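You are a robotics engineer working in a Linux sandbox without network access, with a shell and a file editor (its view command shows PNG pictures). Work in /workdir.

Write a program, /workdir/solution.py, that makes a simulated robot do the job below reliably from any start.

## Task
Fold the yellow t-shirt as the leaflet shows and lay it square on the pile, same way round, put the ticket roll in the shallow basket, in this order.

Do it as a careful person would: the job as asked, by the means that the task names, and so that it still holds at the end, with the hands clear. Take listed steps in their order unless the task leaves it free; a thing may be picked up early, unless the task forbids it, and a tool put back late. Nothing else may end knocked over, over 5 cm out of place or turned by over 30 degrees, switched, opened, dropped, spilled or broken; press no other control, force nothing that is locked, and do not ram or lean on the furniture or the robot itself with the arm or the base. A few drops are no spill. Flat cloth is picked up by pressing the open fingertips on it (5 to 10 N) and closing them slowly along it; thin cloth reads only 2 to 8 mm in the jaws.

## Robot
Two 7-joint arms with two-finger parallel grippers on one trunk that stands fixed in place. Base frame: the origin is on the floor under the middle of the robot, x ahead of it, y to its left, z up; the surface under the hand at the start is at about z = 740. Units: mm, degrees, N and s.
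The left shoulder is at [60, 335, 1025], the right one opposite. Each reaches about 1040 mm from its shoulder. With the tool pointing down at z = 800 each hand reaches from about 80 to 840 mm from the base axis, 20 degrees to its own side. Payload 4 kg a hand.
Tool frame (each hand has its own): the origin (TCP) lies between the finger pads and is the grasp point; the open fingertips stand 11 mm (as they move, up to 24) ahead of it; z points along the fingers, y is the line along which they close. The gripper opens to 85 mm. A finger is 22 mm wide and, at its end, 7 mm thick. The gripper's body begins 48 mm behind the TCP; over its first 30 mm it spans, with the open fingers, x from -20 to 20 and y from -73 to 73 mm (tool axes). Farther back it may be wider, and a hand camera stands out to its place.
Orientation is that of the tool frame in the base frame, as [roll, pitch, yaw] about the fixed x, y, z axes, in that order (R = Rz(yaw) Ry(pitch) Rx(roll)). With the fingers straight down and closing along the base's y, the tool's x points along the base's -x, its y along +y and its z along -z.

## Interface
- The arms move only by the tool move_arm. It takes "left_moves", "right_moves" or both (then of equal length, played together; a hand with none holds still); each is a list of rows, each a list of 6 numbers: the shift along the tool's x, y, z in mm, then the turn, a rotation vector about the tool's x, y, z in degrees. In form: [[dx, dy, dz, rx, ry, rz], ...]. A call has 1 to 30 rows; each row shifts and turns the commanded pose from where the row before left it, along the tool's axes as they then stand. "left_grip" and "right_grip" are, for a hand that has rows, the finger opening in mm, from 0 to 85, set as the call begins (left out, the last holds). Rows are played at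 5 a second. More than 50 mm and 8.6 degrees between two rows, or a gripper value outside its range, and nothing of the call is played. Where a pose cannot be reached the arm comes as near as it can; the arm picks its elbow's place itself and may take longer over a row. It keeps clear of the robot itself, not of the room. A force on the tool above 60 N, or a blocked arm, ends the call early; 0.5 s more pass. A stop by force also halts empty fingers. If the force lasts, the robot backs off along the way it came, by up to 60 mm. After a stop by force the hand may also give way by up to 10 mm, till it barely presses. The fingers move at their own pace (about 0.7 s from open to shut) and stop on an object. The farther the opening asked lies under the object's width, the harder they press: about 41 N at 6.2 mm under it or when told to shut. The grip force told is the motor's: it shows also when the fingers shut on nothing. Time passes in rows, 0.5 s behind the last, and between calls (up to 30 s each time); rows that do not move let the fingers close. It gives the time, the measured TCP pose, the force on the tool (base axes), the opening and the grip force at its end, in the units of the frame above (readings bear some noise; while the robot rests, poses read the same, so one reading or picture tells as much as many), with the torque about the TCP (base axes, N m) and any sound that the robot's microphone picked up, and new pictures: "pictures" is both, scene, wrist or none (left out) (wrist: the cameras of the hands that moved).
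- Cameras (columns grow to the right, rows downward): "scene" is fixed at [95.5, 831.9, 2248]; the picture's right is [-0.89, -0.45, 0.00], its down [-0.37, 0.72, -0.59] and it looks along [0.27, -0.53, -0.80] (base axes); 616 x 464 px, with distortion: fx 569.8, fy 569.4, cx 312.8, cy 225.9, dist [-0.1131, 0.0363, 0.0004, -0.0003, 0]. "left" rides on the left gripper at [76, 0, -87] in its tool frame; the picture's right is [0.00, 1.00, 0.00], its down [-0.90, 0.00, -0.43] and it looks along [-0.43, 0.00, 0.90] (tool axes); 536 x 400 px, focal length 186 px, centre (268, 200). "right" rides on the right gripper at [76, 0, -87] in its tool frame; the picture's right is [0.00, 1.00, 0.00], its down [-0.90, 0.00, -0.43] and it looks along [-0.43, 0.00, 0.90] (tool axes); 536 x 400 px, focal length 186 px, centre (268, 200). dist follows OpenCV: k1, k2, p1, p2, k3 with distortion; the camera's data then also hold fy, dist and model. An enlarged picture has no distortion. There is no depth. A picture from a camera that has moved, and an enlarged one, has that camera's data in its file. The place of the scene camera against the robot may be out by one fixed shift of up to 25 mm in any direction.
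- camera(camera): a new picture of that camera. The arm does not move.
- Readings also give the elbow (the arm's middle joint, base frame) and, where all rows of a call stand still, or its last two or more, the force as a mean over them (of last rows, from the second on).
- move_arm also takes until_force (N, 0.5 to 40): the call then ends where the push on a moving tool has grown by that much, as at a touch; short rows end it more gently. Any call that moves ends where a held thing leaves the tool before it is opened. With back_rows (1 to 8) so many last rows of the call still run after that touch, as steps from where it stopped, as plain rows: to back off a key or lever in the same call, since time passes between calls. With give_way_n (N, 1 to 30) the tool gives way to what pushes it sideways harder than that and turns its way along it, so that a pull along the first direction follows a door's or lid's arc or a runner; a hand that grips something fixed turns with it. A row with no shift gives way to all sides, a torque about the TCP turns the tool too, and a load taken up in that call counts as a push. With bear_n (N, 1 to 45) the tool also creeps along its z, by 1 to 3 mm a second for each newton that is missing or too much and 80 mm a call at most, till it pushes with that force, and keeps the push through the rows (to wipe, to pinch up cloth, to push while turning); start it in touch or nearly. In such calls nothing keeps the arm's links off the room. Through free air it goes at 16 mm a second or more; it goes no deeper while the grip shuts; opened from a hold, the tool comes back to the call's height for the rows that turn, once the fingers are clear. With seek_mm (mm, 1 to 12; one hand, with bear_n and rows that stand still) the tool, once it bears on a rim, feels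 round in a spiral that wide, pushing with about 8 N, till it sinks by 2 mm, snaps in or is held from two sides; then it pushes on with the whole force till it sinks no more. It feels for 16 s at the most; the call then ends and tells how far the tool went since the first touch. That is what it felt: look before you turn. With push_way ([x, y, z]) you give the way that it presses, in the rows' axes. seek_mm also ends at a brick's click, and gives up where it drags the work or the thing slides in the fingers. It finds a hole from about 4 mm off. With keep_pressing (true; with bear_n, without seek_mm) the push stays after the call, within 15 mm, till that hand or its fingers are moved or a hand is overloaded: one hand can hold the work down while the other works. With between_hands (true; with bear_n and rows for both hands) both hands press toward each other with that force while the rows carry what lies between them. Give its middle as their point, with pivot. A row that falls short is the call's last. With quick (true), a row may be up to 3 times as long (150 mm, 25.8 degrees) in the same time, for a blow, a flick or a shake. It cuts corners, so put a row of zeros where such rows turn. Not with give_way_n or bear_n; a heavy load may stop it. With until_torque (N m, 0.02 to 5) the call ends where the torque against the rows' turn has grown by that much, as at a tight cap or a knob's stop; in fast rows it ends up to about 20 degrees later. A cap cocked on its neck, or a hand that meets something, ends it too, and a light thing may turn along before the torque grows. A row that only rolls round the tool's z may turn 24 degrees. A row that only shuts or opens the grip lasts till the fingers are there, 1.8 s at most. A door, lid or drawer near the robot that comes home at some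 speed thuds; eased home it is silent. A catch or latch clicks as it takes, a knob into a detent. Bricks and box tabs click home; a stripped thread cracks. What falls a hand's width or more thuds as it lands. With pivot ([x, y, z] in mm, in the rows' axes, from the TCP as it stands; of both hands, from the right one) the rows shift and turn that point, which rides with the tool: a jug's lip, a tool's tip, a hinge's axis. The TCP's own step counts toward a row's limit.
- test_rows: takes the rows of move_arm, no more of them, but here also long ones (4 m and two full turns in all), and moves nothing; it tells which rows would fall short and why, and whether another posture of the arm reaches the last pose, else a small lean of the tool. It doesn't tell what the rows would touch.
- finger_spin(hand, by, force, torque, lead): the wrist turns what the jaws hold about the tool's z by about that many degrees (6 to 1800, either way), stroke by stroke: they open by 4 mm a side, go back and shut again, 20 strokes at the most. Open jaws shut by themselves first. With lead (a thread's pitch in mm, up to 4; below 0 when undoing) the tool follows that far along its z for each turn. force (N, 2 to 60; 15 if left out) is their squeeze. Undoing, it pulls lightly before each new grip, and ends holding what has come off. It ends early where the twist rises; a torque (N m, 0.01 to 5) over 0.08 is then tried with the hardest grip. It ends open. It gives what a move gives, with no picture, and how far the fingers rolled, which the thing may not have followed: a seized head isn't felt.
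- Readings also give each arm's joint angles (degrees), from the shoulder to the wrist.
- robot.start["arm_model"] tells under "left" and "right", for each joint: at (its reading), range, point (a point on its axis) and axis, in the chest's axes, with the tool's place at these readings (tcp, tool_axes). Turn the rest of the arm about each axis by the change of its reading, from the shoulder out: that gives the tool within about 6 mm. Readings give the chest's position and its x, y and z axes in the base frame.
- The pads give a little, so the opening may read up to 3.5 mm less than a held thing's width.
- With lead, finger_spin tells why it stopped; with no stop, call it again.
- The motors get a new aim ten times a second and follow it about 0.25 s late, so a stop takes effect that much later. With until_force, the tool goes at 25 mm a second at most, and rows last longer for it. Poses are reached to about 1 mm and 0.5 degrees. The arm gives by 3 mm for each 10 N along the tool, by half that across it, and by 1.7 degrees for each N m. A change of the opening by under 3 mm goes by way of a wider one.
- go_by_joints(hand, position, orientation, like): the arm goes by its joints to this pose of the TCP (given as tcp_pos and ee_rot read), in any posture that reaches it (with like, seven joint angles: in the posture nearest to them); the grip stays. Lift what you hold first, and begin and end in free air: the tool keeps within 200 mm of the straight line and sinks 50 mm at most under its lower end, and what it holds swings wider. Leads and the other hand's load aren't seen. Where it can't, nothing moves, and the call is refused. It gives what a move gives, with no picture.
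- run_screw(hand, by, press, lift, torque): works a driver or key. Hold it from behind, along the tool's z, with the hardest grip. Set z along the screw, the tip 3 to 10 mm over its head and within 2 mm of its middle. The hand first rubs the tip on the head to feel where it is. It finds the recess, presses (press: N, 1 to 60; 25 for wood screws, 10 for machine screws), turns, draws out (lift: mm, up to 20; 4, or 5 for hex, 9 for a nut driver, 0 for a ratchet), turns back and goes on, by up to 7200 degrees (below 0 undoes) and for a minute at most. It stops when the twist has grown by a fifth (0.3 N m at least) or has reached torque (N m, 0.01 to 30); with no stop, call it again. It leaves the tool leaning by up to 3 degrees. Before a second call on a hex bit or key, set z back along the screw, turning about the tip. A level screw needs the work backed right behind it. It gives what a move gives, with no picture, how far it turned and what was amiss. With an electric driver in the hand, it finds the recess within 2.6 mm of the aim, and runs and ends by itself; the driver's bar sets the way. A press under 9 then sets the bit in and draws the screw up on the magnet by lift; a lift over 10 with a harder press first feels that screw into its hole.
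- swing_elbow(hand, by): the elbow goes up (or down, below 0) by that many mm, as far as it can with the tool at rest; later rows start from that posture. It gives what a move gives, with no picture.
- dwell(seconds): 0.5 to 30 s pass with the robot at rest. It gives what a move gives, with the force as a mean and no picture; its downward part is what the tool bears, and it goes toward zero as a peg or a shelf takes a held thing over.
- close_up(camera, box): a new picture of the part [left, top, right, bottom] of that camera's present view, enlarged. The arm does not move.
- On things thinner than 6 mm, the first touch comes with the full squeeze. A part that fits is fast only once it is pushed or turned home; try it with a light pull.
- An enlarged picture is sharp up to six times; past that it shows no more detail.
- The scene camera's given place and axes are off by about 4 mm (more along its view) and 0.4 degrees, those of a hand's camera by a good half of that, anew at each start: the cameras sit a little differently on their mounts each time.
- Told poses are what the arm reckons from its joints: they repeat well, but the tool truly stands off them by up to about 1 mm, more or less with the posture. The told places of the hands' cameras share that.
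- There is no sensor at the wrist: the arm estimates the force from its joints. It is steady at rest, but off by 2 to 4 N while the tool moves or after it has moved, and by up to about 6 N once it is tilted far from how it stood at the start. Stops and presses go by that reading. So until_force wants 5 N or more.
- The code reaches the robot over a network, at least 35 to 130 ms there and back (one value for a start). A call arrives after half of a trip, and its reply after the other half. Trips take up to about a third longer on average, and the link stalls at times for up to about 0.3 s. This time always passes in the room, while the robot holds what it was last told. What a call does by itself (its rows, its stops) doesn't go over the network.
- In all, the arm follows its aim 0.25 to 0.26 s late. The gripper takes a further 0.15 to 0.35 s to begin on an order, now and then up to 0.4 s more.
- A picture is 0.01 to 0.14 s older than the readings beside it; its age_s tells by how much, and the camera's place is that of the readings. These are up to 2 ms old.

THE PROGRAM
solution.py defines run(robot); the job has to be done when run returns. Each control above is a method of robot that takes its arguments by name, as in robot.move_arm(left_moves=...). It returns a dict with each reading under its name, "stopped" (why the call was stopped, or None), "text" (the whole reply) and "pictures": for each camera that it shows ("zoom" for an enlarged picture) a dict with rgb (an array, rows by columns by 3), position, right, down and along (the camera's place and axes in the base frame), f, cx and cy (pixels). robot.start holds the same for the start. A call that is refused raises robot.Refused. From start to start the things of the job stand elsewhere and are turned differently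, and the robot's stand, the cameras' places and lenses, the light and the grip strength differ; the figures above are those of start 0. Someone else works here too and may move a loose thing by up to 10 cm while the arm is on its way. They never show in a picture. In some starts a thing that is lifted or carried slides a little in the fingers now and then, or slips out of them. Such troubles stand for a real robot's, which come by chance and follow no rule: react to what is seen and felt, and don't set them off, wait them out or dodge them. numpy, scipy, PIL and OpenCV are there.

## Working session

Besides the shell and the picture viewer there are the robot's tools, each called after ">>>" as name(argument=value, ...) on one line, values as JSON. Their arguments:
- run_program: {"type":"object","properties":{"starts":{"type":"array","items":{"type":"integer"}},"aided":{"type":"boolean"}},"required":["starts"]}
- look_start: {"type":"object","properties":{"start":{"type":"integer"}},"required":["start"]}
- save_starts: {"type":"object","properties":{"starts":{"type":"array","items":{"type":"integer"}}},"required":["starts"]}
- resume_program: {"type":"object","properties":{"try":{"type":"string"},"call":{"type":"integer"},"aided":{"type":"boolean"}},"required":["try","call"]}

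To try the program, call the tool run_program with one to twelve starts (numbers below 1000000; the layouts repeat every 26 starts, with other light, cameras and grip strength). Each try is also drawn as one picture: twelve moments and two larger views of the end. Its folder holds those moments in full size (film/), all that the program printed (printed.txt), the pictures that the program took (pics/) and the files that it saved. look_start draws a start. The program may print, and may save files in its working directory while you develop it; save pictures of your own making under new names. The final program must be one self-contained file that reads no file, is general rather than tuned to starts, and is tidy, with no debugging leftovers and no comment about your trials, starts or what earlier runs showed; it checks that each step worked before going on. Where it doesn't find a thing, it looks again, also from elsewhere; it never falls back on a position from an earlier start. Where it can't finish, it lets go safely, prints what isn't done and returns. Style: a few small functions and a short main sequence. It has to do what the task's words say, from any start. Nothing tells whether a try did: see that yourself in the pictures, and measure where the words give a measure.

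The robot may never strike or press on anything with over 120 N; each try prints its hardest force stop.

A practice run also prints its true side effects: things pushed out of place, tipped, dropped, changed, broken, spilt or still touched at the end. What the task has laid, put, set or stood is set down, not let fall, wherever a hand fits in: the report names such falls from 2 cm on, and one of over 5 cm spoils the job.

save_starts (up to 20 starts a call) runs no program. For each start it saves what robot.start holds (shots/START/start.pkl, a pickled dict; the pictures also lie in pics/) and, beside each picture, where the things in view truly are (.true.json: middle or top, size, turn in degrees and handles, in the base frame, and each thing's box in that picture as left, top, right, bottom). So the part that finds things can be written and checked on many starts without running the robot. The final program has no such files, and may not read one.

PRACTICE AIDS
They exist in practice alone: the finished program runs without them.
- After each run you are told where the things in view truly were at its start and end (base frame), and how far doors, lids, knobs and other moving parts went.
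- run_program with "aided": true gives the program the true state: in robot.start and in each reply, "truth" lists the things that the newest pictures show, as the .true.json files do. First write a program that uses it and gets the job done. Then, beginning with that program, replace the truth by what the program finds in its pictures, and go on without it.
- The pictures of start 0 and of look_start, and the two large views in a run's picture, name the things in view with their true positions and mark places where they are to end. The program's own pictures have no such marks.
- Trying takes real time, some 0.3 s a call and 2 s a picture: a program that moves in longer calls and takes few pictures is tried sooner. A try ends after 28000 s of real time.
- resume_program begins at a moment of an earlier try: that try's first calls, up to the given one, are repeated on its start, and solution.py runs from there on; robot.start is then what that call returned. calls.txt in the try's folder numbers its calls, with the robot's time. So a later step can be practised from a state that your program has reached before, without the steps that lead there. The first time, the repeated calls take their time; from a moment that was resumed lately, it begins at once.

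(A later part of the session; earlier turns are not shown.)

```bash
cd /workdir && ls && wc -l src/* && cat src/10_head.py src/20_arms.py
```

```text
__pycache__
a0.png
a1.png
a2.png
a3.png
a4.png
a5.png
build.sh
dev
exp.py
lay.py
lg
mockall.sh
pics
runs
shots
solution.py
src
start0
topview.py
   59 src/10_head.py
  173 src/20_arms.py
  155 src/30_plan.py
   76 src/40_shirt.py
   99 src/50_site.py
  213 src/60_spread.py
  118 src/70_fold.py
   57 src/80_roll.py
   12 src/90_main.py
   64 src/99_dev.py
 1026 total
"""Fold the yellow t-shirt as the leaflet shows, lay it on the pile, then put the ticket roll in the basket.

Lengths are in mm and angles in degrees. Pictures are redrawn as plans of the table, seen from above.
"""
from contextlib import suppress
from itertools import combinations, permutations
from types import SimpleNamespace

import cv2
import numpy as np
from scipy.ndimage import maximum_filter1d
from scipy.spatial.distance import cdist
from scipy.spatial.transform import Rotation

TABLE = 740.0
HANDS = ("left", "right")
SIDE = {"left": 1, "right": -1}
OTHER = {"left": "right", "right": "left"}


class Trouble(Exception):
    """The job cannot go on."""


class Mishap(Trouble):
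    """A step went wrong; the shirt has to be spread out again."""


class OutOfReach(Mishap):
    def __init__(self, hand):
        super().__init__(f"a place is out of the {hand} hand's reach")
        self.hand = hand


def unit(vector):
    return np.asarray(vector, float) / max(np.linalg.norm(vector), 1e-9)


def heading(angle):
    return np.array([np.cos(np.radians(angle)), np.sin(np.radians(angle))])


def angle_of(vector):
    return np.degrees(np.arctan2(vector[1], vector[0]))


def wrap(angle, period=360):
    return (angle + period / 2) % period - period / 2


def to_table(frame, points):
    """Table coordinates of points given as (along, across) in a frame (x, y, angle)."""
    return frame[:2] + np.asarray(points, float) @ [heading(frame[2]), heading(frame[2] + 90)]


def to_frame(frame, points):
    return (np.asarray(points, float) - frame[:2]) @ np.transpose([heading(frame[2]), heading(frame[2] + 90)])


# ---------------------------------------------------------------- the arms
# A pose is (x, y, z, yaw, lean x, lean y): the shut fingertips, with z counted from the table,
# the way the camera side faces, and how far the fingers lean from straight down toward x and y.

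SHOULDER = {hand: np.array([60, 335 * SIDE[hand], 1025 - TABLE]) for hand in HANDS}
UPPER_ARM, FOREARM, WRIST_TO_TIP, TCP_TO_TIP = 421, 314, 334, 24
LEANS = np.array([(x, y) for x in range(-66, 67, 3) for y in range(-66, 67, 3) if x * x + y * y < 67 ** 2], float)
GIRTH = np.array([22, 50, 55, 48, 48, 48, 30, 38, 45, 45, 45, 52, 50, 50, 50])

HAND_SHAPE = np.array([(x * thick, y * wide, -back) for x in (-1, 1) for y in (-1, 0, 1) for back, thick, wide in
                       [(0, 11, 25), (20, 11, 30), (40, 14, 38), (55, 20, 54), (90, 20, 70), (105, 38, 45)]]
                      + [(x, y, -100) for x in (60, 96) for y in (-25, 25)])


def rotation(poses):
    poses = np.asarray(poses, float)
    zero = 0 * poses[..., 3]
    lean = Rotation.from_rotvec(np.stack([poses[..., 5], -poses[..., 4], zero], -1), degrees=True)
    return lean * Rotation.from_euler("xyz", np.stack([zero + 180, zero, poses[..., 3]], -1), degrees=True)


def arm_shape(hand, poses):
    """For each pose, whether the arm reaches it with its elbow up, and points along the arm (see GIRTH)."""
    axes = rotation(poses).as_matrix()
    tip, side, along, shoulder = poses[:, :3], axes[..., 0], axes[..., 2], SHOULDER[hand]
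    wrist = tip - WRIST_TO_TIP * along
    span = np.linalg.norm(wrist - shoulder, axis=1, keepdims=True)
    out = (wrist - shoulder) / span
    up = ([0, 0, 1] - out * out[:, 2:]) / np.sqrt(1.0001 - out[:, 2:] ** 2)
    ahead = (span ** 2 + UPPER_ARM ** 2 - FOREARM ** 2) / (2 * span)
    elbow = shoulder + ahead * out + np.sqrt(np.maximum(UPPER_ARM ** 2 - ahead ** 2, 0)) * up
    forearm = (wrist - elbow) / FOREARM
    bend = np.sum(forearm * along, 1)
    twist = np.sum(forearm * side, 1) / np.sqrt(1.0001 - np.minimum(bend ** 2, 1))
    reached = ((span[:, 0] > 265) & (span[:, 0] < 708) & (bend > -0.28) & (twist > -0.85) & (out[:, 2] < 0.93)
               & (wrist[:, 0] > 110) & (abs(poses[:, 3] - angle_of(out.T)) < 165))
    points = ([tip - back * along for back in (15, 70, 130, 200, 270, WRIST_TO_TIP)]
              + [tip - 115 * along + 75 * side, tip - 185 * along + 55 * side]
              + [wrist + part * (elbow - wrist) for part in (0.25, 0.5, 0.75, 1)]
              + [elbow + part * (shoulder - elbow) for part in (0.2, 0.4, 0.6)])
    return reached, np.stack(points, 1)


def too_low(poses, relief):
    """By how much the hand would have to rise from each pose to clear the things on the table."""
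    points = poses[:, None, :3] + HAND_SHAPE @ rotation(poses).inv().as_matrix()
    return np.maximum(sample(relief, points[..., :2]) - points[..., 2], 0).max(1)


def options(hand, tip, yaw, lean=(0, 0), swivel=0, level=False, relief=None):
    """Reachable poses at a point, the nearest to the wished yaw and lean first, with their cost and arm points.

    Level poses keep both fingertips at one height, as a pinch needs, and may face either way round.
    """
    turns = np.arange(-swivel, swivel + 1, 15)
    if level:
        rows = [(facing + turn, *tilt * heading(facing + turn), 0.6 * abs(turn) + 0.05 * abs(facing))
                for facing in wrap(yaw, 180) + np.array([-180, 0, 180]) for turn in turns for tilt in range(-54, 55, 3)]
    else:
        rows = np.vstack([np.c_[np.full(len(LEANS), yaw + turn), LEANS, np.full(len(LEANS), abs(turn))] for turn in turns])
    poses = np.c_[np.tile(tip, (len(rows), 1)), np.array(rows)[:, :3]]
    cost = np.array(rows)[:, 3] + np.linalg.norm(poses[:, 4:] - lean, axis=1)
    if relief is not None:
        cost += 8 * too_low(poses, relief)
    reached, points = arm_shape(hand, poses)
    order = np.flatnonzero(reached)[np.argsort(cost[reached], kind="stable")]
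    if not len(order):
        raise OutOfReach(hand)
    order = order[np.unique(np.geomspace(1, len(order), 130).astype(int)) - 1]
    return poses[order], cost[order], points[order]


def choose(choices):
    """One pose for each hand out of its options: the best that keep the arms clear of each other."""
    if len(choices) == 1:
        return {hand: poses[0] for hand, (poses, _, _) in choices.items()}
    (poses_l, cost_l, points_l), (poses_r, cost_r, points_r) = choices["left"], choices["right"]
    gaps = cdist(points_l.reshape(-1, 3), points_r.reshape(-1, 3)).reshape(len(poses_l), len(GIRTH), len(poses_r), -1)
    gap = (gaps - GIRTH - GIRTH[:, None, None]).min((1, 3))
    left, right = np.unravel_index(np.argmin(cost_l[:, None] + cost_r + 3 * np.maximum(35 - gap, 0)), gap.shape)
    return {"left": poses_l[left], "right": poses_r[right]}


def pose_at(hand, tip, yaw, **wishes):
    return choose({hand: options(hand, tip, yaw, **wishes)})


def shifted(poses, x=0, y=0, z=0):
    return {hand: pose + [x, y, z, 0, 0, 0] for hand, pose in poses.items()}


def raised(poses, by):
    """The poses higher up and a little nearer to the robot, so that they stay within reach."""
    return shifted(poses, x=-0.2 * by, z=by)


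class Arms:
    """Moves the hands through poses and takes pictures with their cameras."""

    def __init__(self, robot):
        self.robot, self.reply = robot, robot.start
        self.pose = {hand: self.measured(hand) for hand in HANDS}
        self.relief = np.zeros(GRID.shape[:2])
        self.opening = {hand: self.width(hand) for hand in HANDS}

    def measured(self, hand):
        turn = Rotation.from_euler("xyz", self.reply[hand + "_ee_rot"], degrees=True)
        along = turn.apply([0, 0, 1])
        tip = np.array(self.reply[hand + "_tcp_pos"]) + TCP_TO_TIP * along - [0, 0, TABLE]
        pose = np.array([*tip, 0, *unit(along[:2]) * np.degrees(np.arccos(np.clip(-along[2], -1, 1)))])
        yaw = -angle_of((rotation(pose).inv() * turn).apply([1, 0, 0]))
        wound = angle_of(tip - SHOULDER[hand]) - SIDE[hand] * self.reply[hand + "_joint angles"][6]
        pose[3] = wound + wrap(yaw - wound)
        return pose

    def width(self, hand):
        return self.reply[hand + "_grip_width"]

    def push(self, hand):
        return self.reply[hand + "_ft_force"][2]

    def move(self, *stops, step=45, opening=None, **settings):
        """Go in straight lines through the stops, each {hand: pose}, rising over things in the way. False if the hands did not get there."""
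        path = {hand: [self.pose[hand]] for hand in HANDS if any(hand in stop for stop in stops)}
        for stop in stops:
            change = {hand: stop.get(hand, poses[-1]) - poses[-1] for hand, poses in path.items()}
            count = max(int(max(np.linalg.norm(c[:3]) / step, np.linalg.norm(c[3:]) / 7.4)) + 1 for c in change.values())
            for hand, poses in path.items():
                poses += [poses[-1] + change[hand] * (i + 1) / count for i in range(count)]
        path = {hand: np.array(poses) for hand, poses in path.items()}
        for poses in path.values():
            DEV.lifted = max(DEV.lifted, too_low(poses[1:], self.relief).max())  # DEV
            poses[1:, 2] += too_low(poses[1:], self.relief)
        rows = {hand: self.rows(poses) for hand, poses in path.items()}
        if opening is not None:
            self.opening.update({hand: opening for hand in path})
            settings.update({hand + "_grip": float(opening) for hand in path})
        for first in range(0, max(map(len, rows.values()), default=0), 30):
            self.reply = self.robot.move_arm(**{f"{hand}_moves": rows[hand][first:first + 30] for hand in rows}, **settings)
            self.pose.update({hand: poses[:first + 31][-1] for hand, poses in path.items()})
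            if self.reply["stopped"] or any(abs(self.measured(hand) - self.pose[hand]).max() > 12 for hand in path) \
                    or "out of reach" in self.reply["text"]:
                self.pose.update({hand: self.measured(hand) for hand in path})
                return False
        return True

    @staticmethod
    def rows(poses):
        turns = rotation(poses)
        steps = np.diff(poses[:, :3] - turns.apply([0, 0, TCP_TO_TIP]), axis=0)
        return np.c_[turns[:-1].inv().apply(steps), (turns[:-1].inv() * turns[1:]).as_rotvec(degrees=True)].tolist()

    def grip(self, hands, width, rows=2):
        """Set the opening; a tilted hand rises as it opens, so that its lower finger does not dig in."""
        rise = {hand: 0.1 + max(width - self.width(hand), 0) / 2 * abs(rotation(self.pose[hand]).as_matrix()[2, 1]) for hand in hands}
        creep = [{hand: self.pose[hand] + [0, 0, rise[hand] * (i + 1) / rows, 0, 0, 0] for hand in hands} for i in range(rows)]
        return self.move(*creep, opening=width)

    def picture(self, hand, region=None):
        """A picture from a hand's camera, enlarged to the given points of the table if there are any."""
        if region is None:
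            return self.robot.camera(camera=hand)["pictures"][hand]
        first = self.robot.start["pictures"][hand]
        began = Rotation.from_euler("xyz", self.robot.start[hand + "_ee_rot"], degrees=True)
        turn = rotation(self.pose[hand])
        in_tool = turn.inv().apply(np.c_[region, np.zeros(len(region))] - self.pose[hand][:3]) + [0, 0, TCP_TO_TIP]
        rays = began.apply(in_tool) + self.robot.start[hand + "_tcp_pos"] - first["position"]
        pixels = rays @ np.transpose([first["right"], first["down"]]) / np.maximum(rays @ first["along"], 1)[:, None]
        pixels = np.clip(pixels * first["f"] + [first["cx"], first["cy"]], 0, [first["rgb"].shape[1], 228])
        box = [int(value) for value in (*pixels.min(0), *pixels.max(0))]
        return self.robot.close_up(camera=hand, box=box)["pictures"]["zoom"]
```

```bash
cd /workdir && cat src/30_plan.py src/40_shirt.py src/50_site.py
```

```text
# ---------------------------------------------------------------- plans of the table

CELL = 2.0
ORIGIN = np.array([150.0, -1000.0])
GRID = ORIGIN + CELL * np.stack(np.meshgrid(np.arange(450), np.arange(1000)), -1)
FINGERS_IN_VIEW = 0.13


def project(picture, points, lowest):
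    """Pixel columns and rows of points; -1 for those behind the camera or too low in the picture."""
    axes = np.transpose([picture["right"], picture["down"], picture["along"]])
    x, y, depth = np.moveaxis((points - picture["position"]) @ axes, -1, 0)
    seen = (depth > 1) & (y < lowest * depth)
    scale = picture["f"] / np.maximum(depth, 1)
    return np.where(seen, [x * scale + picture["cx"] - 0.5, y * scale + picture["cy"] - 0.5], -1).astype(np.float32)


def plan(picture, height, lowest=FINGERS_IN_VIEW):
    """The picture redrawn on the level plane at this height over the table, sorted by colour."""
    points = np.dstack([GRID, np.full(GRID.shape[:2], TABLE + height)])
    smooth = cv2.GaussianBlur(np.ascontiguousarray(picture["rgb"]), (0, 0), 0.7)
    columns, rows = project(picture, points, lowest)
    seen = (columns >= 0) & (columns <= smooth.shape[1] - 1) & (rows >= 0) & (rows <= smooth.shape[0] - 1)
    rgb = cv2.remap(smooth, columns, rows, cv2.INTER_LINEAR) * seen[..., None]
    grey = rgb.min(2) > 0.6 * rgb.max(2)
    white = np.percentile(rgb[grey][::7], 75, axis=0) if grey.sum() > 500 else np.full(3, 180)
    red, green, blue = np.moveaxis(rgb * (180 / white).astype(np.float32), -1, 0)
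    return SimpleNamespace(
        rgb=rgb, seen=seen, grey=grey,
        yellow=(blue < 0.66 * green - 2) & (green > 0.6 * red) & (red > 0.9 * green),
        blue=(blue > 1.45 * red + 4) & (blue > 1.2 * green),
        pink=(red > 1.27 * green + 5) & (blue > 0.97 * green) & (green > 0.2 * red))


def cells(points):
    return np.round((np.asarray(points) - ORIGIN) / CELL).astype(np.int32)


def sample(image, points):
    index = np.clip(cells(points), 0, np.array(image.shape[1::-1]) - 1)
    return image[index[..., 1], index[..., 0]]


def draw(polygon):
    return cv2.fillPoly(np.zeros(GRID.shape[:2], np.uint8), [cells(polygon)], 1) > 0


def distance_to(mask):
    return CELL * np.minimum(cv2.distanceTransform((~mask).astype(np.uint8), cv2.DIST_L2, 5), 1e4)


def outside_of(mask):
    """The distance to a mask's rim, negative within it."""
    return distance_to(mask) - distance_to(~mask)


def grow(mask, by):
    return distance_to(mask) <= by if by >= 0 else distance_to(~mask) > -by


def area(mask):
    return np.count_nonzero(mask) * CELL ** 2


def blobs(mask, least):
    """The patches of a mask with their holes filled, largest first."""
    contours, _ = cv2.findContours(mask.astype(np.uint8), cv2.RETR_EXTERNAL, cv2.CHAIN_APPROX_SIMPLE)
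    large = [c for c in contours if cv2.contourArea(c) * CELL ** 2 >= least]
    return [draw(ORIGIN + CELL * c[:, 0]) for c in sorted(large, key=cv2.contourArea, reverse=True)]


def box_round(mask):
    """The smallest rectangle round a mask: its frame, along the longer side, and its size."""
    centre, size, angle = cv2.minAreaRect(GRID[mask].astype(np.float32))
    return SimpleNamespace(frame=np.array([*centre, wrap(angle + 90 * (size[0] < size[1]), 180)]),
                           size=np.array([max(size), min(size)]) + CELL / 2)


def corners_of(box, margin=0):
    return to_table(box.frame, (box.size / 2 + margin) * [[1, 1], [1, -1], [-1, -1], [-1, 1]])


# ---------------------------------------------------------------- the things on the table

BASKET_SIZE, BASKET_HEIGHT, BASKET_FLOOR = np.array([236, 206]), 60, 4
PILE_SIZE, PILE_HEIGHT = np.array([220, 182]), 42
ROLL_WIDTH, ROLL_HEIGHT = 52, 30
LEAFLET_WIDTH, LEAFLET_HEIGHT, LEAFLET_SLOPE = 430, 275, 1.38
ICON_HEIGHT, ICON_PITCH, ICON_TO_FOOT = 68, 133, 44


def find_basket(picture):
    view = plan(picture, BASKET_HEIGHT)
    for blob in blobs(grow(grow(view.blue | view.yellow, 4), -4), 30000):
        if area(blob & view.blue) > 12000:
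            box = box_round(grow(grow(blob & view.blue, -2), 2))
            if np.all(abs(box.size - BASKET_SIZE - 15) < 35) and area(blob) > 0.8 * box.size.prod():
                return SimpleNamespace(frame=box.frame, size=BASKET_SIZE + 4)
    return None


def find_pile(picture):
    """The pile, with its frame pointing from the collar to the fold, as the lollipop's stick does."""
    view = plan(picture, PILE_HEIGHT - 6)
    for blob in blobs(grow(grow(view.yellow, 4), -4), 28000):
        box = box_round(blob)
        if np.all(abs(box.size - PILE_SIZE - 6) < 22) and area(blob & view.pink) > 200:
            printed = grow(blob, -8) & ~view.yellow
            stick = GRID[printed] - GRID[blob & view.pink].mean(0)
            stick = stick[np.linalg.norm(stick, axis=1) > 42].sum(0)
            box.frame[2] += 180 * (stick @ heading(box.frame[2]) <= 0)
            return box
    return None


def find_roll(picture):
    view = plan(picture, ROLL_HEIGHT - 4)
    for blob in blobs(view.pink, 1100):
        box = box_round(blob)
        if 36 < box.size[1] < 64 and box.size[0] < 90 and area(blob & view.pink) > 0.5 * box.size.prod():
            around = grow(blob, 16) & ~grow(blob, 6)
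            if view.seen[around].all() and np.mean((view.grey | view.blue)[around]) > 0.5:
                return box
    return None


def find_leaflet(picture):
    """The frame of the leaflet's foot, pointing into the leaflet, from its lower row of drawings."""
    marks = [GRID[blob].mean(0) for blob in blobs(plan(picture, ICON_HEIGHT).yellow, 1200) if area(blob) < 9000]
    for right, middle, left in combinations(sorted(marks, key=lambda mark: mark[1]), 3):
        if abs(np.linalg.norm(left - right) - 2 * ICON_PITCH) < 20 and np.linalg.norm(left + right - 2 * middle) < 30:
            angle = angle_of(left - right) - 90
            return np.array([*((left + middle + right) / 3 - ICON_TO_FOOT * heading(angle)), angle])
    return None


def find_edge(picture, y):
    """The x of the table's front edge: where the darker floor gives way to the table top."""
    view = plan(picture, 0)
    rows = abs(GRID[:, 0, 1] - y) < 100
    light = np.log(np.median(view.rgb[rows, :, 0], axis=0) + 1.0)
    seen = view.seen[rows].all(0)
    step = (light[4:] - light[:-4]) * (seen[4:] & seen[:-4] & (GRID[0, 4:, 0] < 520))
    edges = np.flatnonzero(step > 0.18)
    return GRID[0, edges[-1], 0] + 2 * CELL if len(edges) else None


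def find_lobes(cloth):
    """The ends that stick out of a heap, largest first: the middle of each and the way it points."""
    core = grow(grow(cloth, -45), 45)
    centre = GRID[cloth].mean(0)
    middles = [GRID[lobe].mean(0) for lobe in blobs(cloth & ~grow(core, 5), 150)]
    return [(middle, angle_of(middle - centre)) for middle in middles] + [(centre, 0.0)]


# ---------------------------------------------------------------- the shirt's shape
# Points of the shirt are (along, across), from the middle of the collar toward the hem.

LENGTH, HALF_BODY = 424, 153
HALF_OUTLINE = np.array([(15, 0), (11, 32), (0, 55), (44, 138), (106, 230), (188, 190), (182, 152), (LENGTH, HALF_BODY)])
MIDDLE = np.array([210.0, 0.0])


def dotted(corners):
    return np.vstack([np.linspace(a, b, int(np.linalg.norm(np.subtract(b, a)) // 12) + 1, endpoint=False)
                      for a, b in zip(corners, corners[1:])])


OUTLINE = dotted(np.vstack([HALF_OUTLINE, HALF_OUTLINE[::-1] * [1, -1]]))
BODY = OUTLINE[(OUTLINE[:, 0] < 45) | (OUTLINE[:, 0] > 200)]


def misfit(seen, frame, points):
    """The mean distance of points of the outline from the rim of the cloth, as far as that can be seen."""
    points = to_table(frame, points)
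    return np.where(sample(seen.known, points), np.minimum(abs(sample(seen.outside, points)), 25), 7).mean()


def fit(seen, frame, points):
    """Shift and turn a frame until these points of the outline lie on the rim. Gives the misfit and the frame."""
    best, pivot = misfit(seen, frame, points), points.mean(0)
    for size in (12, 6, 3, 1.5, 0.7):
        for _ in range(12):
            trials = frame + np.vstack([np.eye(3), -np.eye(3)]) * size * [1, 1, 0.4]
            trials[:, :2] += to_table(frame, pivot) - [to_table(trial, pivot) for trial in trials]
            misfits = [misfit(seen, trial, points) for trial in trials]
            if min(misfits) >= best:
                break
            best, frame = min(misfits), trials[np.argmin(misfits)]
    return best, frame


def rim_of(cloth):
    """Points 4 mm apart round the cloth, anticlockwise."""
    contour = cv2.findContours(cloth.astype(np.uint8), cv2.RETR_EXTERNAL, cv2.CHAIN_APPROX_NONE)[0][0]
    corners = ORIGIN + CELL * cv2.approxPolyDP(contour, 0.9, True)[::-1, 0]
    run = np.r_[0, np.cumsum(np.linalg.norm(np.roll(corners, -1, 0) - corners, axis=1))]
    return np.transpose([np.interp(np.arange(0, run[-1], 4), run[:-1], axis, period=run[-1]) for axis in corners.T])


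def straightness(points):
    """The direction of a run of points and how far they stray from a straight line."""
    direction = angle_of(points[-4:].mean(0) - points[:4].mean(0))
    return direction, to_frame(np.r_[0, 0, direction], points)[:, 1].std()


def find_hem(cloth):
    """The part of the rim most like the hem: two square corners between straight edges, and how much is amiss."""
    rim = rim_of(cloth)
    turn = wrap(angle_of((np.roll(rim, -8, 0) - rim).T) - angle_of((rim - np.roll(rim, 8, 0)).T))
    hems = [SimpleNamespace(amiss=np.inf)]
    for first, last in permutations(np.flatnonzero((turn > 45) & (turn == maximum_filter1d(turn, 9, mode="wrap"))), 2):
        count, path = (last - first) % len(rim), np.roll(rim, -first, 0)
        if 60 < count < 90 and len(rim) > count + 80:
            (down, along, up), strays = np.transpose([straightness(run) for run in (path[-38:-3], path[3:count - 2], path[count + 3:count + 38])])
            skews = wrap(along - down - 90), wrap(up - along - 90)
            amiss = strays.sum() + abs(np.linalg.norm(path[count] - path[0]) - 298) / 6 + (abs(sum(skews)) + max(np.abs(skews))) / 5
            facing = wrap(along - 90 + (skews[1] - skews[0]) / 4)
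            frame = np.r_[(path[0] + path[count]) / 2 - LENGTH * heading(facing), facing]
            hems.append(SimpleNamespace(amiss=amiss, frame=frame, corners={1: path[count], -1: path[0]}))
    DEV.hems = sorted(round(float(hem.amiss), 1) for hem in hems)  # DEV
    return min(hems, key=lambda hem: hem.amiss)


def lies_open(seen):
    """Whether cloth covers nearly all of the shirt's outline, sleeves and shoulders included."""
    outline = draw(to_table(fit(seen, seen.hem.frame, BODY)[1], OUTLINE)) & seen.known
    log("## open", area(outline & (seen.outside > 8)), area(seen.cloth & ~grow(outline, 8) & seen.known))  # DEV
    return area(outline & (seen.outside > 8)) < 7000


# ---------------------------------------------------------------- looking round

VIEW_HEIGHT = 350


def hover(hand, place, height=VIEW_HEIGHT, ahead=0):
    """The pose from which a hand's camera looks down on a place."""
    return pose_at(hand, [place[0] - 65, place[1], height], 0, lean=(ahead, 0))


def search(arms, hand, find, name, near):
    """Look for a thing from over a place, then from elsewhere until it shows."""
    for x, y, ahead in [(0, 0, 6), (60, 0, 25), (0, 220, 10), (0, -220, 10), (60, 220, 30), (60, -220, 30), (0, 400 * SIDE[hand], 10)]:
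        arms.move(hover(hand, np.add(near, [x, y]), ahead=ahead))
        if (found := find(arms.picture(hand))) is not None:
            return found
    raise Trouble(f"the {name} was not found")


def locate(arms, hand, find, name, box):
    """Measure a thing from straight above, following it if it is no longer where it was."""
    for _ in range(4):
        place = box.frame[:2]
        arms.move(hover(hand, place, 290))
        picture = arms.picture(hand, place + [[-170, -170], [-170, 170], [170, 170], [170, -170]])
        found = find(picture)
        box = found or search(arms, hand, find, name, place)
        box.picture = picture
        if found and np.linalg.norm(box.frame[:2] - place) < 40:
            break
    return box


class Site:
    """The table as seen: what stands on it, and the free place where the shirt is spread out."""

    def __init__(self, arms):
        near = {hand: np.array([470, 335 * SIDE[hand]]) for hand in HANDS}
        arms.move({**hover("left", near["left"], ahead=6), **hover("right", near["right"], ahead=6)})
        self.basket = search(arms, "left", find_basket, "basket", near["left"])
        self.pile = locate(arms, "right", find_pile, "pile", search(arms, "right", find_pile, "pile", near["right"]))
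        middle = (self.basket.frame[:2] + self.pile.frame[:2]) / 2
        hand = "left" if middle[1] > 0 else "right"
        self.edge = search(arms, hand, lambda picture: find_edge(picture, middle[1]), "table's edge", middle - [50, 0])
        self.leaflet = search(arms, hand, find_leaflet, "leaflet", middle + [90, 0])
        self.roll = find_roll(arms.picture(hand))
        self.update()

    def update(self):
        taken = to_frame(self.leaflet, GRID)[..., 0] > 0
        taken |= (self.relief() > 0) | (GRID[..., 1] > self.basket.frame[1]) | (GRID[..., 1] < self.pile.frame[1])
        self.room = outside_of(taken)
        self.spread = min(self.placings(range(-90, 100, 6), range(-24, 25, 4)), key=self.crowding)
        self.centre = to_table(self.spread, MIDDLE)

    def relief(self, without=()):
        """A plan of the heights that the hands must stay above."""
        depth, across = np.moveaxis(to_frame(self.leaflet, GRID), -1, 0)
        heights = np.where((depth > 0) & (abs(across) < LEAFLET_WIDTH / 2), np.minimum(LEAFLET_SLOPE * depth, LEAFLET_HEIGHT), -50)
        for thing, height in (self.roll, ROLL_HEIGHT), (self.pile, PILE_HEIGHT), (self.basket, BASKET_HEIGHT):
            if thing and not any(thing is other for other in without):
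                heights[draw(corners_of(thing, 3))] = height + 8
        return heights

    def placings(self, depths, angles):
        return [np.array([self.edge + depth, y, angle]) for depth in depths for angle in angles
                for y in np.arange(self.pile.frame[1] + 220, self.basket.frame[1] - 220, 10)]

    def crowding(self, frame):
        """How badly the shirt would lie in this frame: against things, over the edge or far to one side."""
        outline = to_table(frame, OUTLINE)
        hem = to_table(frame, [(LENGTH, HALF_BODY), (LENGTH, -HALF_BODY)])
        return (np.sum(np.maximum(22 - sample(self.room, outline), 0) ** 2)
                + 8 * np.sum(np.maximum(35 - sample(self.room, hem), 0) ** 2)
                + 0.4 * np.sum(np.maximum(self.edge + 15 - outline[:, 0], 0) ** 2)
                + 6 * frame[2] ** 2 + 2 * abs(frame[1]) + max(abs(frame[1]) - 180, 0) ** 2 + frame[0])

    def look(self, arms):
        """The shirt on the table as the cameras of the free hands see it."""
        hands = [hand for hand in HANDS if not holds(arms, hand)]
        arms.move({hand: hover(hand, self.centre + [0, 170 * SIDE[hand]])[hand] for hand in hands}, opening=85)
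        region = [(x, self.centre[1] + y) for x in (self.edge - 40, self.centre[0] + 240) for y in (-310, 310)]
        return self.read([arms.picture(hand, region) for hand in hands])

    def read(self, pictures):
        views = [plan(picture, 4) for picture in pictures]
        pile = draw(corners_of(self.pile, 16))
        known = (views[0].seen | views[-1].seen) & ~pile & (to_frame(self.leaflet, GRID)[..., 0] < 12)
        cloth = known & np.all([view.yellow | view.pink | ~view.seen for view in views], 0)
        if self.roll:
            cloth &= ~(draw(corners_of(self.roll, 15)) & (views[0].pink | views[-1].pink))
        patches = blobs(grow(grow(grow(cloth, -3), 9), -6), 8000)
        if not patches:
            raise Trouble("the shirt is not on the table")
        cloth = max(patches, key=lambda patch: area(patch & (self.room > 0)))
        return SimpleNamespace(cloth=cloth, hem=find_hem(cloth), outside=outside_of(cloth), known=known & (GRID[..., 0] > self.edge), views=views, pictures=pictures,
                               print_shown=max(area(cloth & view.pink) for view in views))
```

```bash
cd /workdir && cat src/60_spread.py
```

```text
PINCH_WIDTH, PINCH_HEIGHT, PINCH_FORCE, THINNEST = 36, -2.0, 9.0, 1.0
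LAYER, GIVE_PER_NEWTON = 2.0, 0.3
UPRIGHT, APART = dict.fromkeys(HANDS, (0, 0)), {hand: (0, -8 * SIDE[hand]) for hand in HANDS}


def press(arms, poses, width, lowest):
    """Set the open fingertips down at the poses and adjust their height until they press lightly."""
    if not arms.move(raised(poses, 110), shifted(poses, z=66), shifted(poses, z=22), opening=width):
        raise Mishap("the hands were stopped on their way to the cloth")
    free = {hand: arms.push(hand) for hand in poses}
    arms.move(shifted(poses, z=6), poses)
    for _ in range(5):
        rise = {hand: max(GIVE_PER_NEWTON * (arms.push(hand) - free[hand] - PINCH_FORCE), lowest - arms.pose[hand][2]) for hand in poses}
        if all(-1.2 < change < 2 for change in rise.values()):
            break
        arms.move({hand: arms.pose[hand] + [0, 0, rise[hand], 0, 0, 0] for hand in poses})


def pinch(arms, spots, width=PINCH_WIDTH, layers=2, floor=0, leans=UPRIGHT):
    """Pinch lying cloth at {hand: (point, direction in which the fingers close)}."""
    height = floor + PINCH_HEIGHT + LAYER * (layers - 2)
    poses = choose({hand: options(hand, [*point, height], closing + 90, leans[hand], 30, level=True, relief=arms.relief)
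                    for hand, (point, closing) in spots.items()})
    for pose in poses.values():
        pose[2] += 9 * np.sin(np.radians(np.hypot(*pose[4:])))
    press(arms, poses, width, floor + PINCH_HEIGHT - 2)
    arms.grip(spots, 0)
    if not all(holds(arms, hand) for hand in spots):
        raise Mishap("the fingers did not get hold of the cloth")


def holds(arms, hand):
    return arms.opening[hand] == 0 and arms.width(hand) > THINNEST


def release(arms, hands, away=(0, 0), width=PINCH_WIDTH):
    arms.grip(hands, width)
    poses = shifted({hand: arms.pose[hand] for hand in hands}, *away, 15)
    arms.move(poses, shifted(poses, z=40), raised(poses, 80))


def carrying(arms, stop, turn=0, leans=APART):
    """Poses for a stop {hand: (x, y, z)}, moved as a whole if a hand does not reach it."""
    for _ in range(25):
        try:
            return choose({hand: options(hand, tip, np.clip(arms.pose[hand][3] + turn, -150, 150), leans[hand], 30)
                           for hand, tip in stop.items()})
        except OutOfReach as error:
            out = (stop[error.hand] - SHOULDER[error.hand]) * [1, 1, 0]
            stop = {hand: tip + 12 * unit(out) * np.sign(500 - np.linalg.norm(out)) for hand, tip in stop.items()}
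    raise Mishap("the cloth cannot be carried there")


def carry(arms, *poses, step=45):
    if not (arms.move(*poses, step=step) and all(holds(arms, hand) for hand in poses[0])):
        raise Mishap("the cloth slipped or the hands were stopped")


def line_of(arms):
    """The line between the hands: its middle, its length and the direction square to it, away from the robot."""
    left, right = arms.pose["left"][:2], arms.pose["right"][:2]
    return (left + right) / 2, np.linalg.norm(left - right), wrap(angle_of(left - right) - 90)


def abreast(middle, height, span, facing):
    return {hand: np.r_[middle + SIDE[hand] * span / 2 * heading(facing + 90), height] for hand in HANDS}


def sweep(arms, frame, path, **how):
    """Carry cloth along a frame with the hands abreast, through a path of (along, height, span)."""
    turn = frame[2] - line_of(arms)[2]
    carry(arms, *[carrying(arms, abreast(to_table(frame, (along, 0)), height, span, frame[2]), turn, **how)
                  for along, height, span in path])


def stand_aside(arms, site, hand):
    arms.move(hover(hand, (site.centre[0], site.centre[1] + 480 * SIDE[hand])), opening=85)


def lower(arms, site):
    """Set down whatever cloth the hands still hold, in the free middle of the table."""
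    for hand in HANDS:
        if holds(arms, hand) and (arms.pose[hand][2] > 70 or arms.pose[hand][0] < site.edge + 15):
            release(arms, [OTHER[hand]])
            stand_aside(arms, site, OTHER[hand])
            with suppress(Mishap):
                trail(arms, site, hand)
    if low := [hand for hand in HANDS if arms.pose[hand][2] <= 70]:
        release(arms, low)


# ---------------------------------------------------------------- spreading the shirt out

HEM_AMISS = 19


def trail(arms, site, hand):
    """Lift the shirt by one hand and lay it out in a line from left to right."""
    shape = [(0, y) for y in range(-210, 211, 30)] + [(x, y) for x in (-50, 50) for y in (-130, 0, 130)]

    def crowding(frame):
        points = to_table(frame, shape)
        room = np.minimum(sample(site.room, points), points[:, 0] - site.edge)
        return np.sum(np.maximum(50 - room, 0) ** 2) + frame[2] ** 2 + 3 * np.linalg.norm(frame[:2] - site.centre)
    line = min(site.placings(range(120, 300, 15), range(-45, 46, 5)), key=crowding)
    end = next(end for end in range(200, -1, -5) if sample(site.room, to_table(line, (0, -end))) > 60 or end == 0)
    turn = wrap(line[2] + 90 - arms.pose[hand][3], 180)
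    lift = [carrying(arms, {hand: np.r_[arms.pose[hand][:2], max(height, arms.pose[hand][2])]}) for height in (250, 520)]
    path = [(end + 200, 480), (end + 200, 420), (130, 125), (14, 24), (0, 15)]
    carry(arms, *lift, *[carrying(arms, {hand: np.r_[to_table(line, (0, back - end)), height]}, turn) for back, height in path])
    release(arms, [hand], away=-10 * heading(line[2] + 90), width=45)


def take_from_basket(arms, site):
    """Lift the shirt by an end that sticks out of the heap, until the basket is empty."""
    stand_aside(arms, site, "right")
    for attempt in range(6):
        site.basket = locate(arms, "left", find_basket, "basket", site.basket)
        site.update()
        heaps = blobs(plan(site.basket.picture, 20).yellow & draw(corners_of(site.basket)), 5000)
        arms.relief = site.relief(without=[site.basket] if heaps else [])
        if not heaps:
            return
        lobes = find_lobes(heaps[0])
        point, outward = lobes[attempt // 2 % len(lobes)]
        point = to_table(site.basket.frame, np.clip(to_frame(site.basket.frame, point), 38 - BASKET_SIZE / 2, BASKET_SIZE / 2 - 38))
        try:
            pinch(arms, {"left": (point, outward + 90)}, width=45, layers=4, floor=BASKET_FLOOR)
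            trail(arms, site, "left")
        except Mishap as mishap:
            log("!! MISHAP", mishap)  # DEV
            lower(arms, site)
    raise Trouble("the shirt could not be lifted out of the basket")


def free_cloth(site, seen):
    points = GRID[seen.cloth & (site.room > 28) & (GRID[..., 0] > site.edge + 8)]
    if len(points) < 200:
        raise Trouble("no part of the shirt lies free on the table")
    return points


def end_of(points, way):
    """Where to pinch the end of the cloth that sticks out farthest this way, and how to close."""
    end = points[np.argmax(points @ heading(way))]
    inward = unit(points[np.linalg.norm(points - end, axis=1) < 30].mean(0) - end)
    return end + 16 * inward, angle_of(inward) + 90


def lay_lowest_far(arms, site):
    """Stretch the cloth between the hands and lay it down so that what hung lowest lies flat on the far side."""
    middle, span, facing = line_of(arms)
    carry(arms, carrying(arms, abreast(middle, 130, span - 8, facing)))
    sweep(arms, site.spread, [(300, 400, span - 8), (375, 420, span - 8)])
    wide = abreast(to_table(site.spread, (375, 0)), 420, 520, site.spread[2])
    arms.move(carrying(arms, wide), step=5, until_force=5)
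    span = line_of(arms)[1] - 30
    sweep(arms, site.spread, [(375, 325, span), (130, 85, span), (115, 80, min(span, 270)), (115, 12, min(span, 270))])


def bare_the_hem(arms, site, seen):
    """Take the shirt by its two far ends, then each hand in turn by the end that hung lowest, until the hem shows."""
    points = free_cloth(site, seen)
    longest = max(range(0, 180, 5), key=lambda way: np.ptp(points @ heading(way)))
    pinch(arms, {"left": end_of(points, longest), "right": end_of(points, longest + 180)})
    for hand in ("left", "right", "left", None):
        lay_lowest_far(arms, site)
        release(arms, [hand] if hand else HANDS)
        seen = site.look(arms)
        note("bare", seen, hem=seen.hem)  # DEV
        if seen.hem.amiss < HEM_AMISS:
            release(arms, [OTHER[hand]] if hand else [])
            return seen
        if hand:
            pinch(arms, {hand: end_of(free_cloth(site, seen), site.spread[2] + 15 * SIDE[hand])})
    raise Mishap("the hem did not show")


def lay_by_hem(arms, site, hem, face_up):
    """Lay the shirt face down, hem away; if the arms would cross for that, give it a quarter turn toward it."""
    spots = [(corner - 15 * heading(hem.frame[2]) - 21 * side * heading(hem.frame[2] + 90), hem.frame[2] + 90)
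             for side, corner in hem.corners.items()][::-1 if face_up else 1]
    facing = wrap(angle_of(spots[0][0] - spots[1][0]) - 90)
    crossed = abs(facing) > 112
    pinch(arms, dict(zip(HANDS, spots[::-1] if crossed else spots)))
    middle, span, facing = line_of(arms)
    span = min(span, 256)
    carry(arms, carrying(arms, abreast(0.8 * middle + 0.2 * site.centre, 130, span, facing)))
    if crossed:
        frame = np.r_[site.edge + 190, site.centre[1], 85 * np.sign(facing + 1e-6)]
        sweep(arms, frame, [(-150, 440, span), (-150, 300, span), (110, 30, span), (130, 6, span)])
    else:
        frame, edge = site.spread, (site.edge - site.spread[0]) / heading(site.spread[2])[0]
        sweep(arms, frame, [(250, 430, span), (edge - 45, 415, span), (edge - 50, 315 - max(edge, 0), span),
                            (edge + 170, 100, span), (LENGTH - 35, 22, span), (LENGTH - 20, 6, span)])
    release(arms, HANDS, away=8 * heading(frame[2]))


def spread_out(arms, site):
    """Regrasp and lay the shirt until it lies flat and face down, collar toward the robot. Gives what is seen then."""
    for _ in range(5):
        seen = site.look(arms)
        note("spread", seen, hem=seen.hem)  # DEV
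        if seen.hem.amiss > HEM_AMISS:
            lay_by_hem(arms, site, bare_the_hem(arms, site, seen).hem, face_up=False)
            continue
        face_up = seen.print_shown > 1000
        if not face_up and abs(wrap(seen.hem.frame[2] - site.spread[2])) < 25 and lies_open(seen):
            return seen
        lay_by_hem(arms, site, seen.hem, face_up)
    raise Mishap("the shirt does not lie flat")
```

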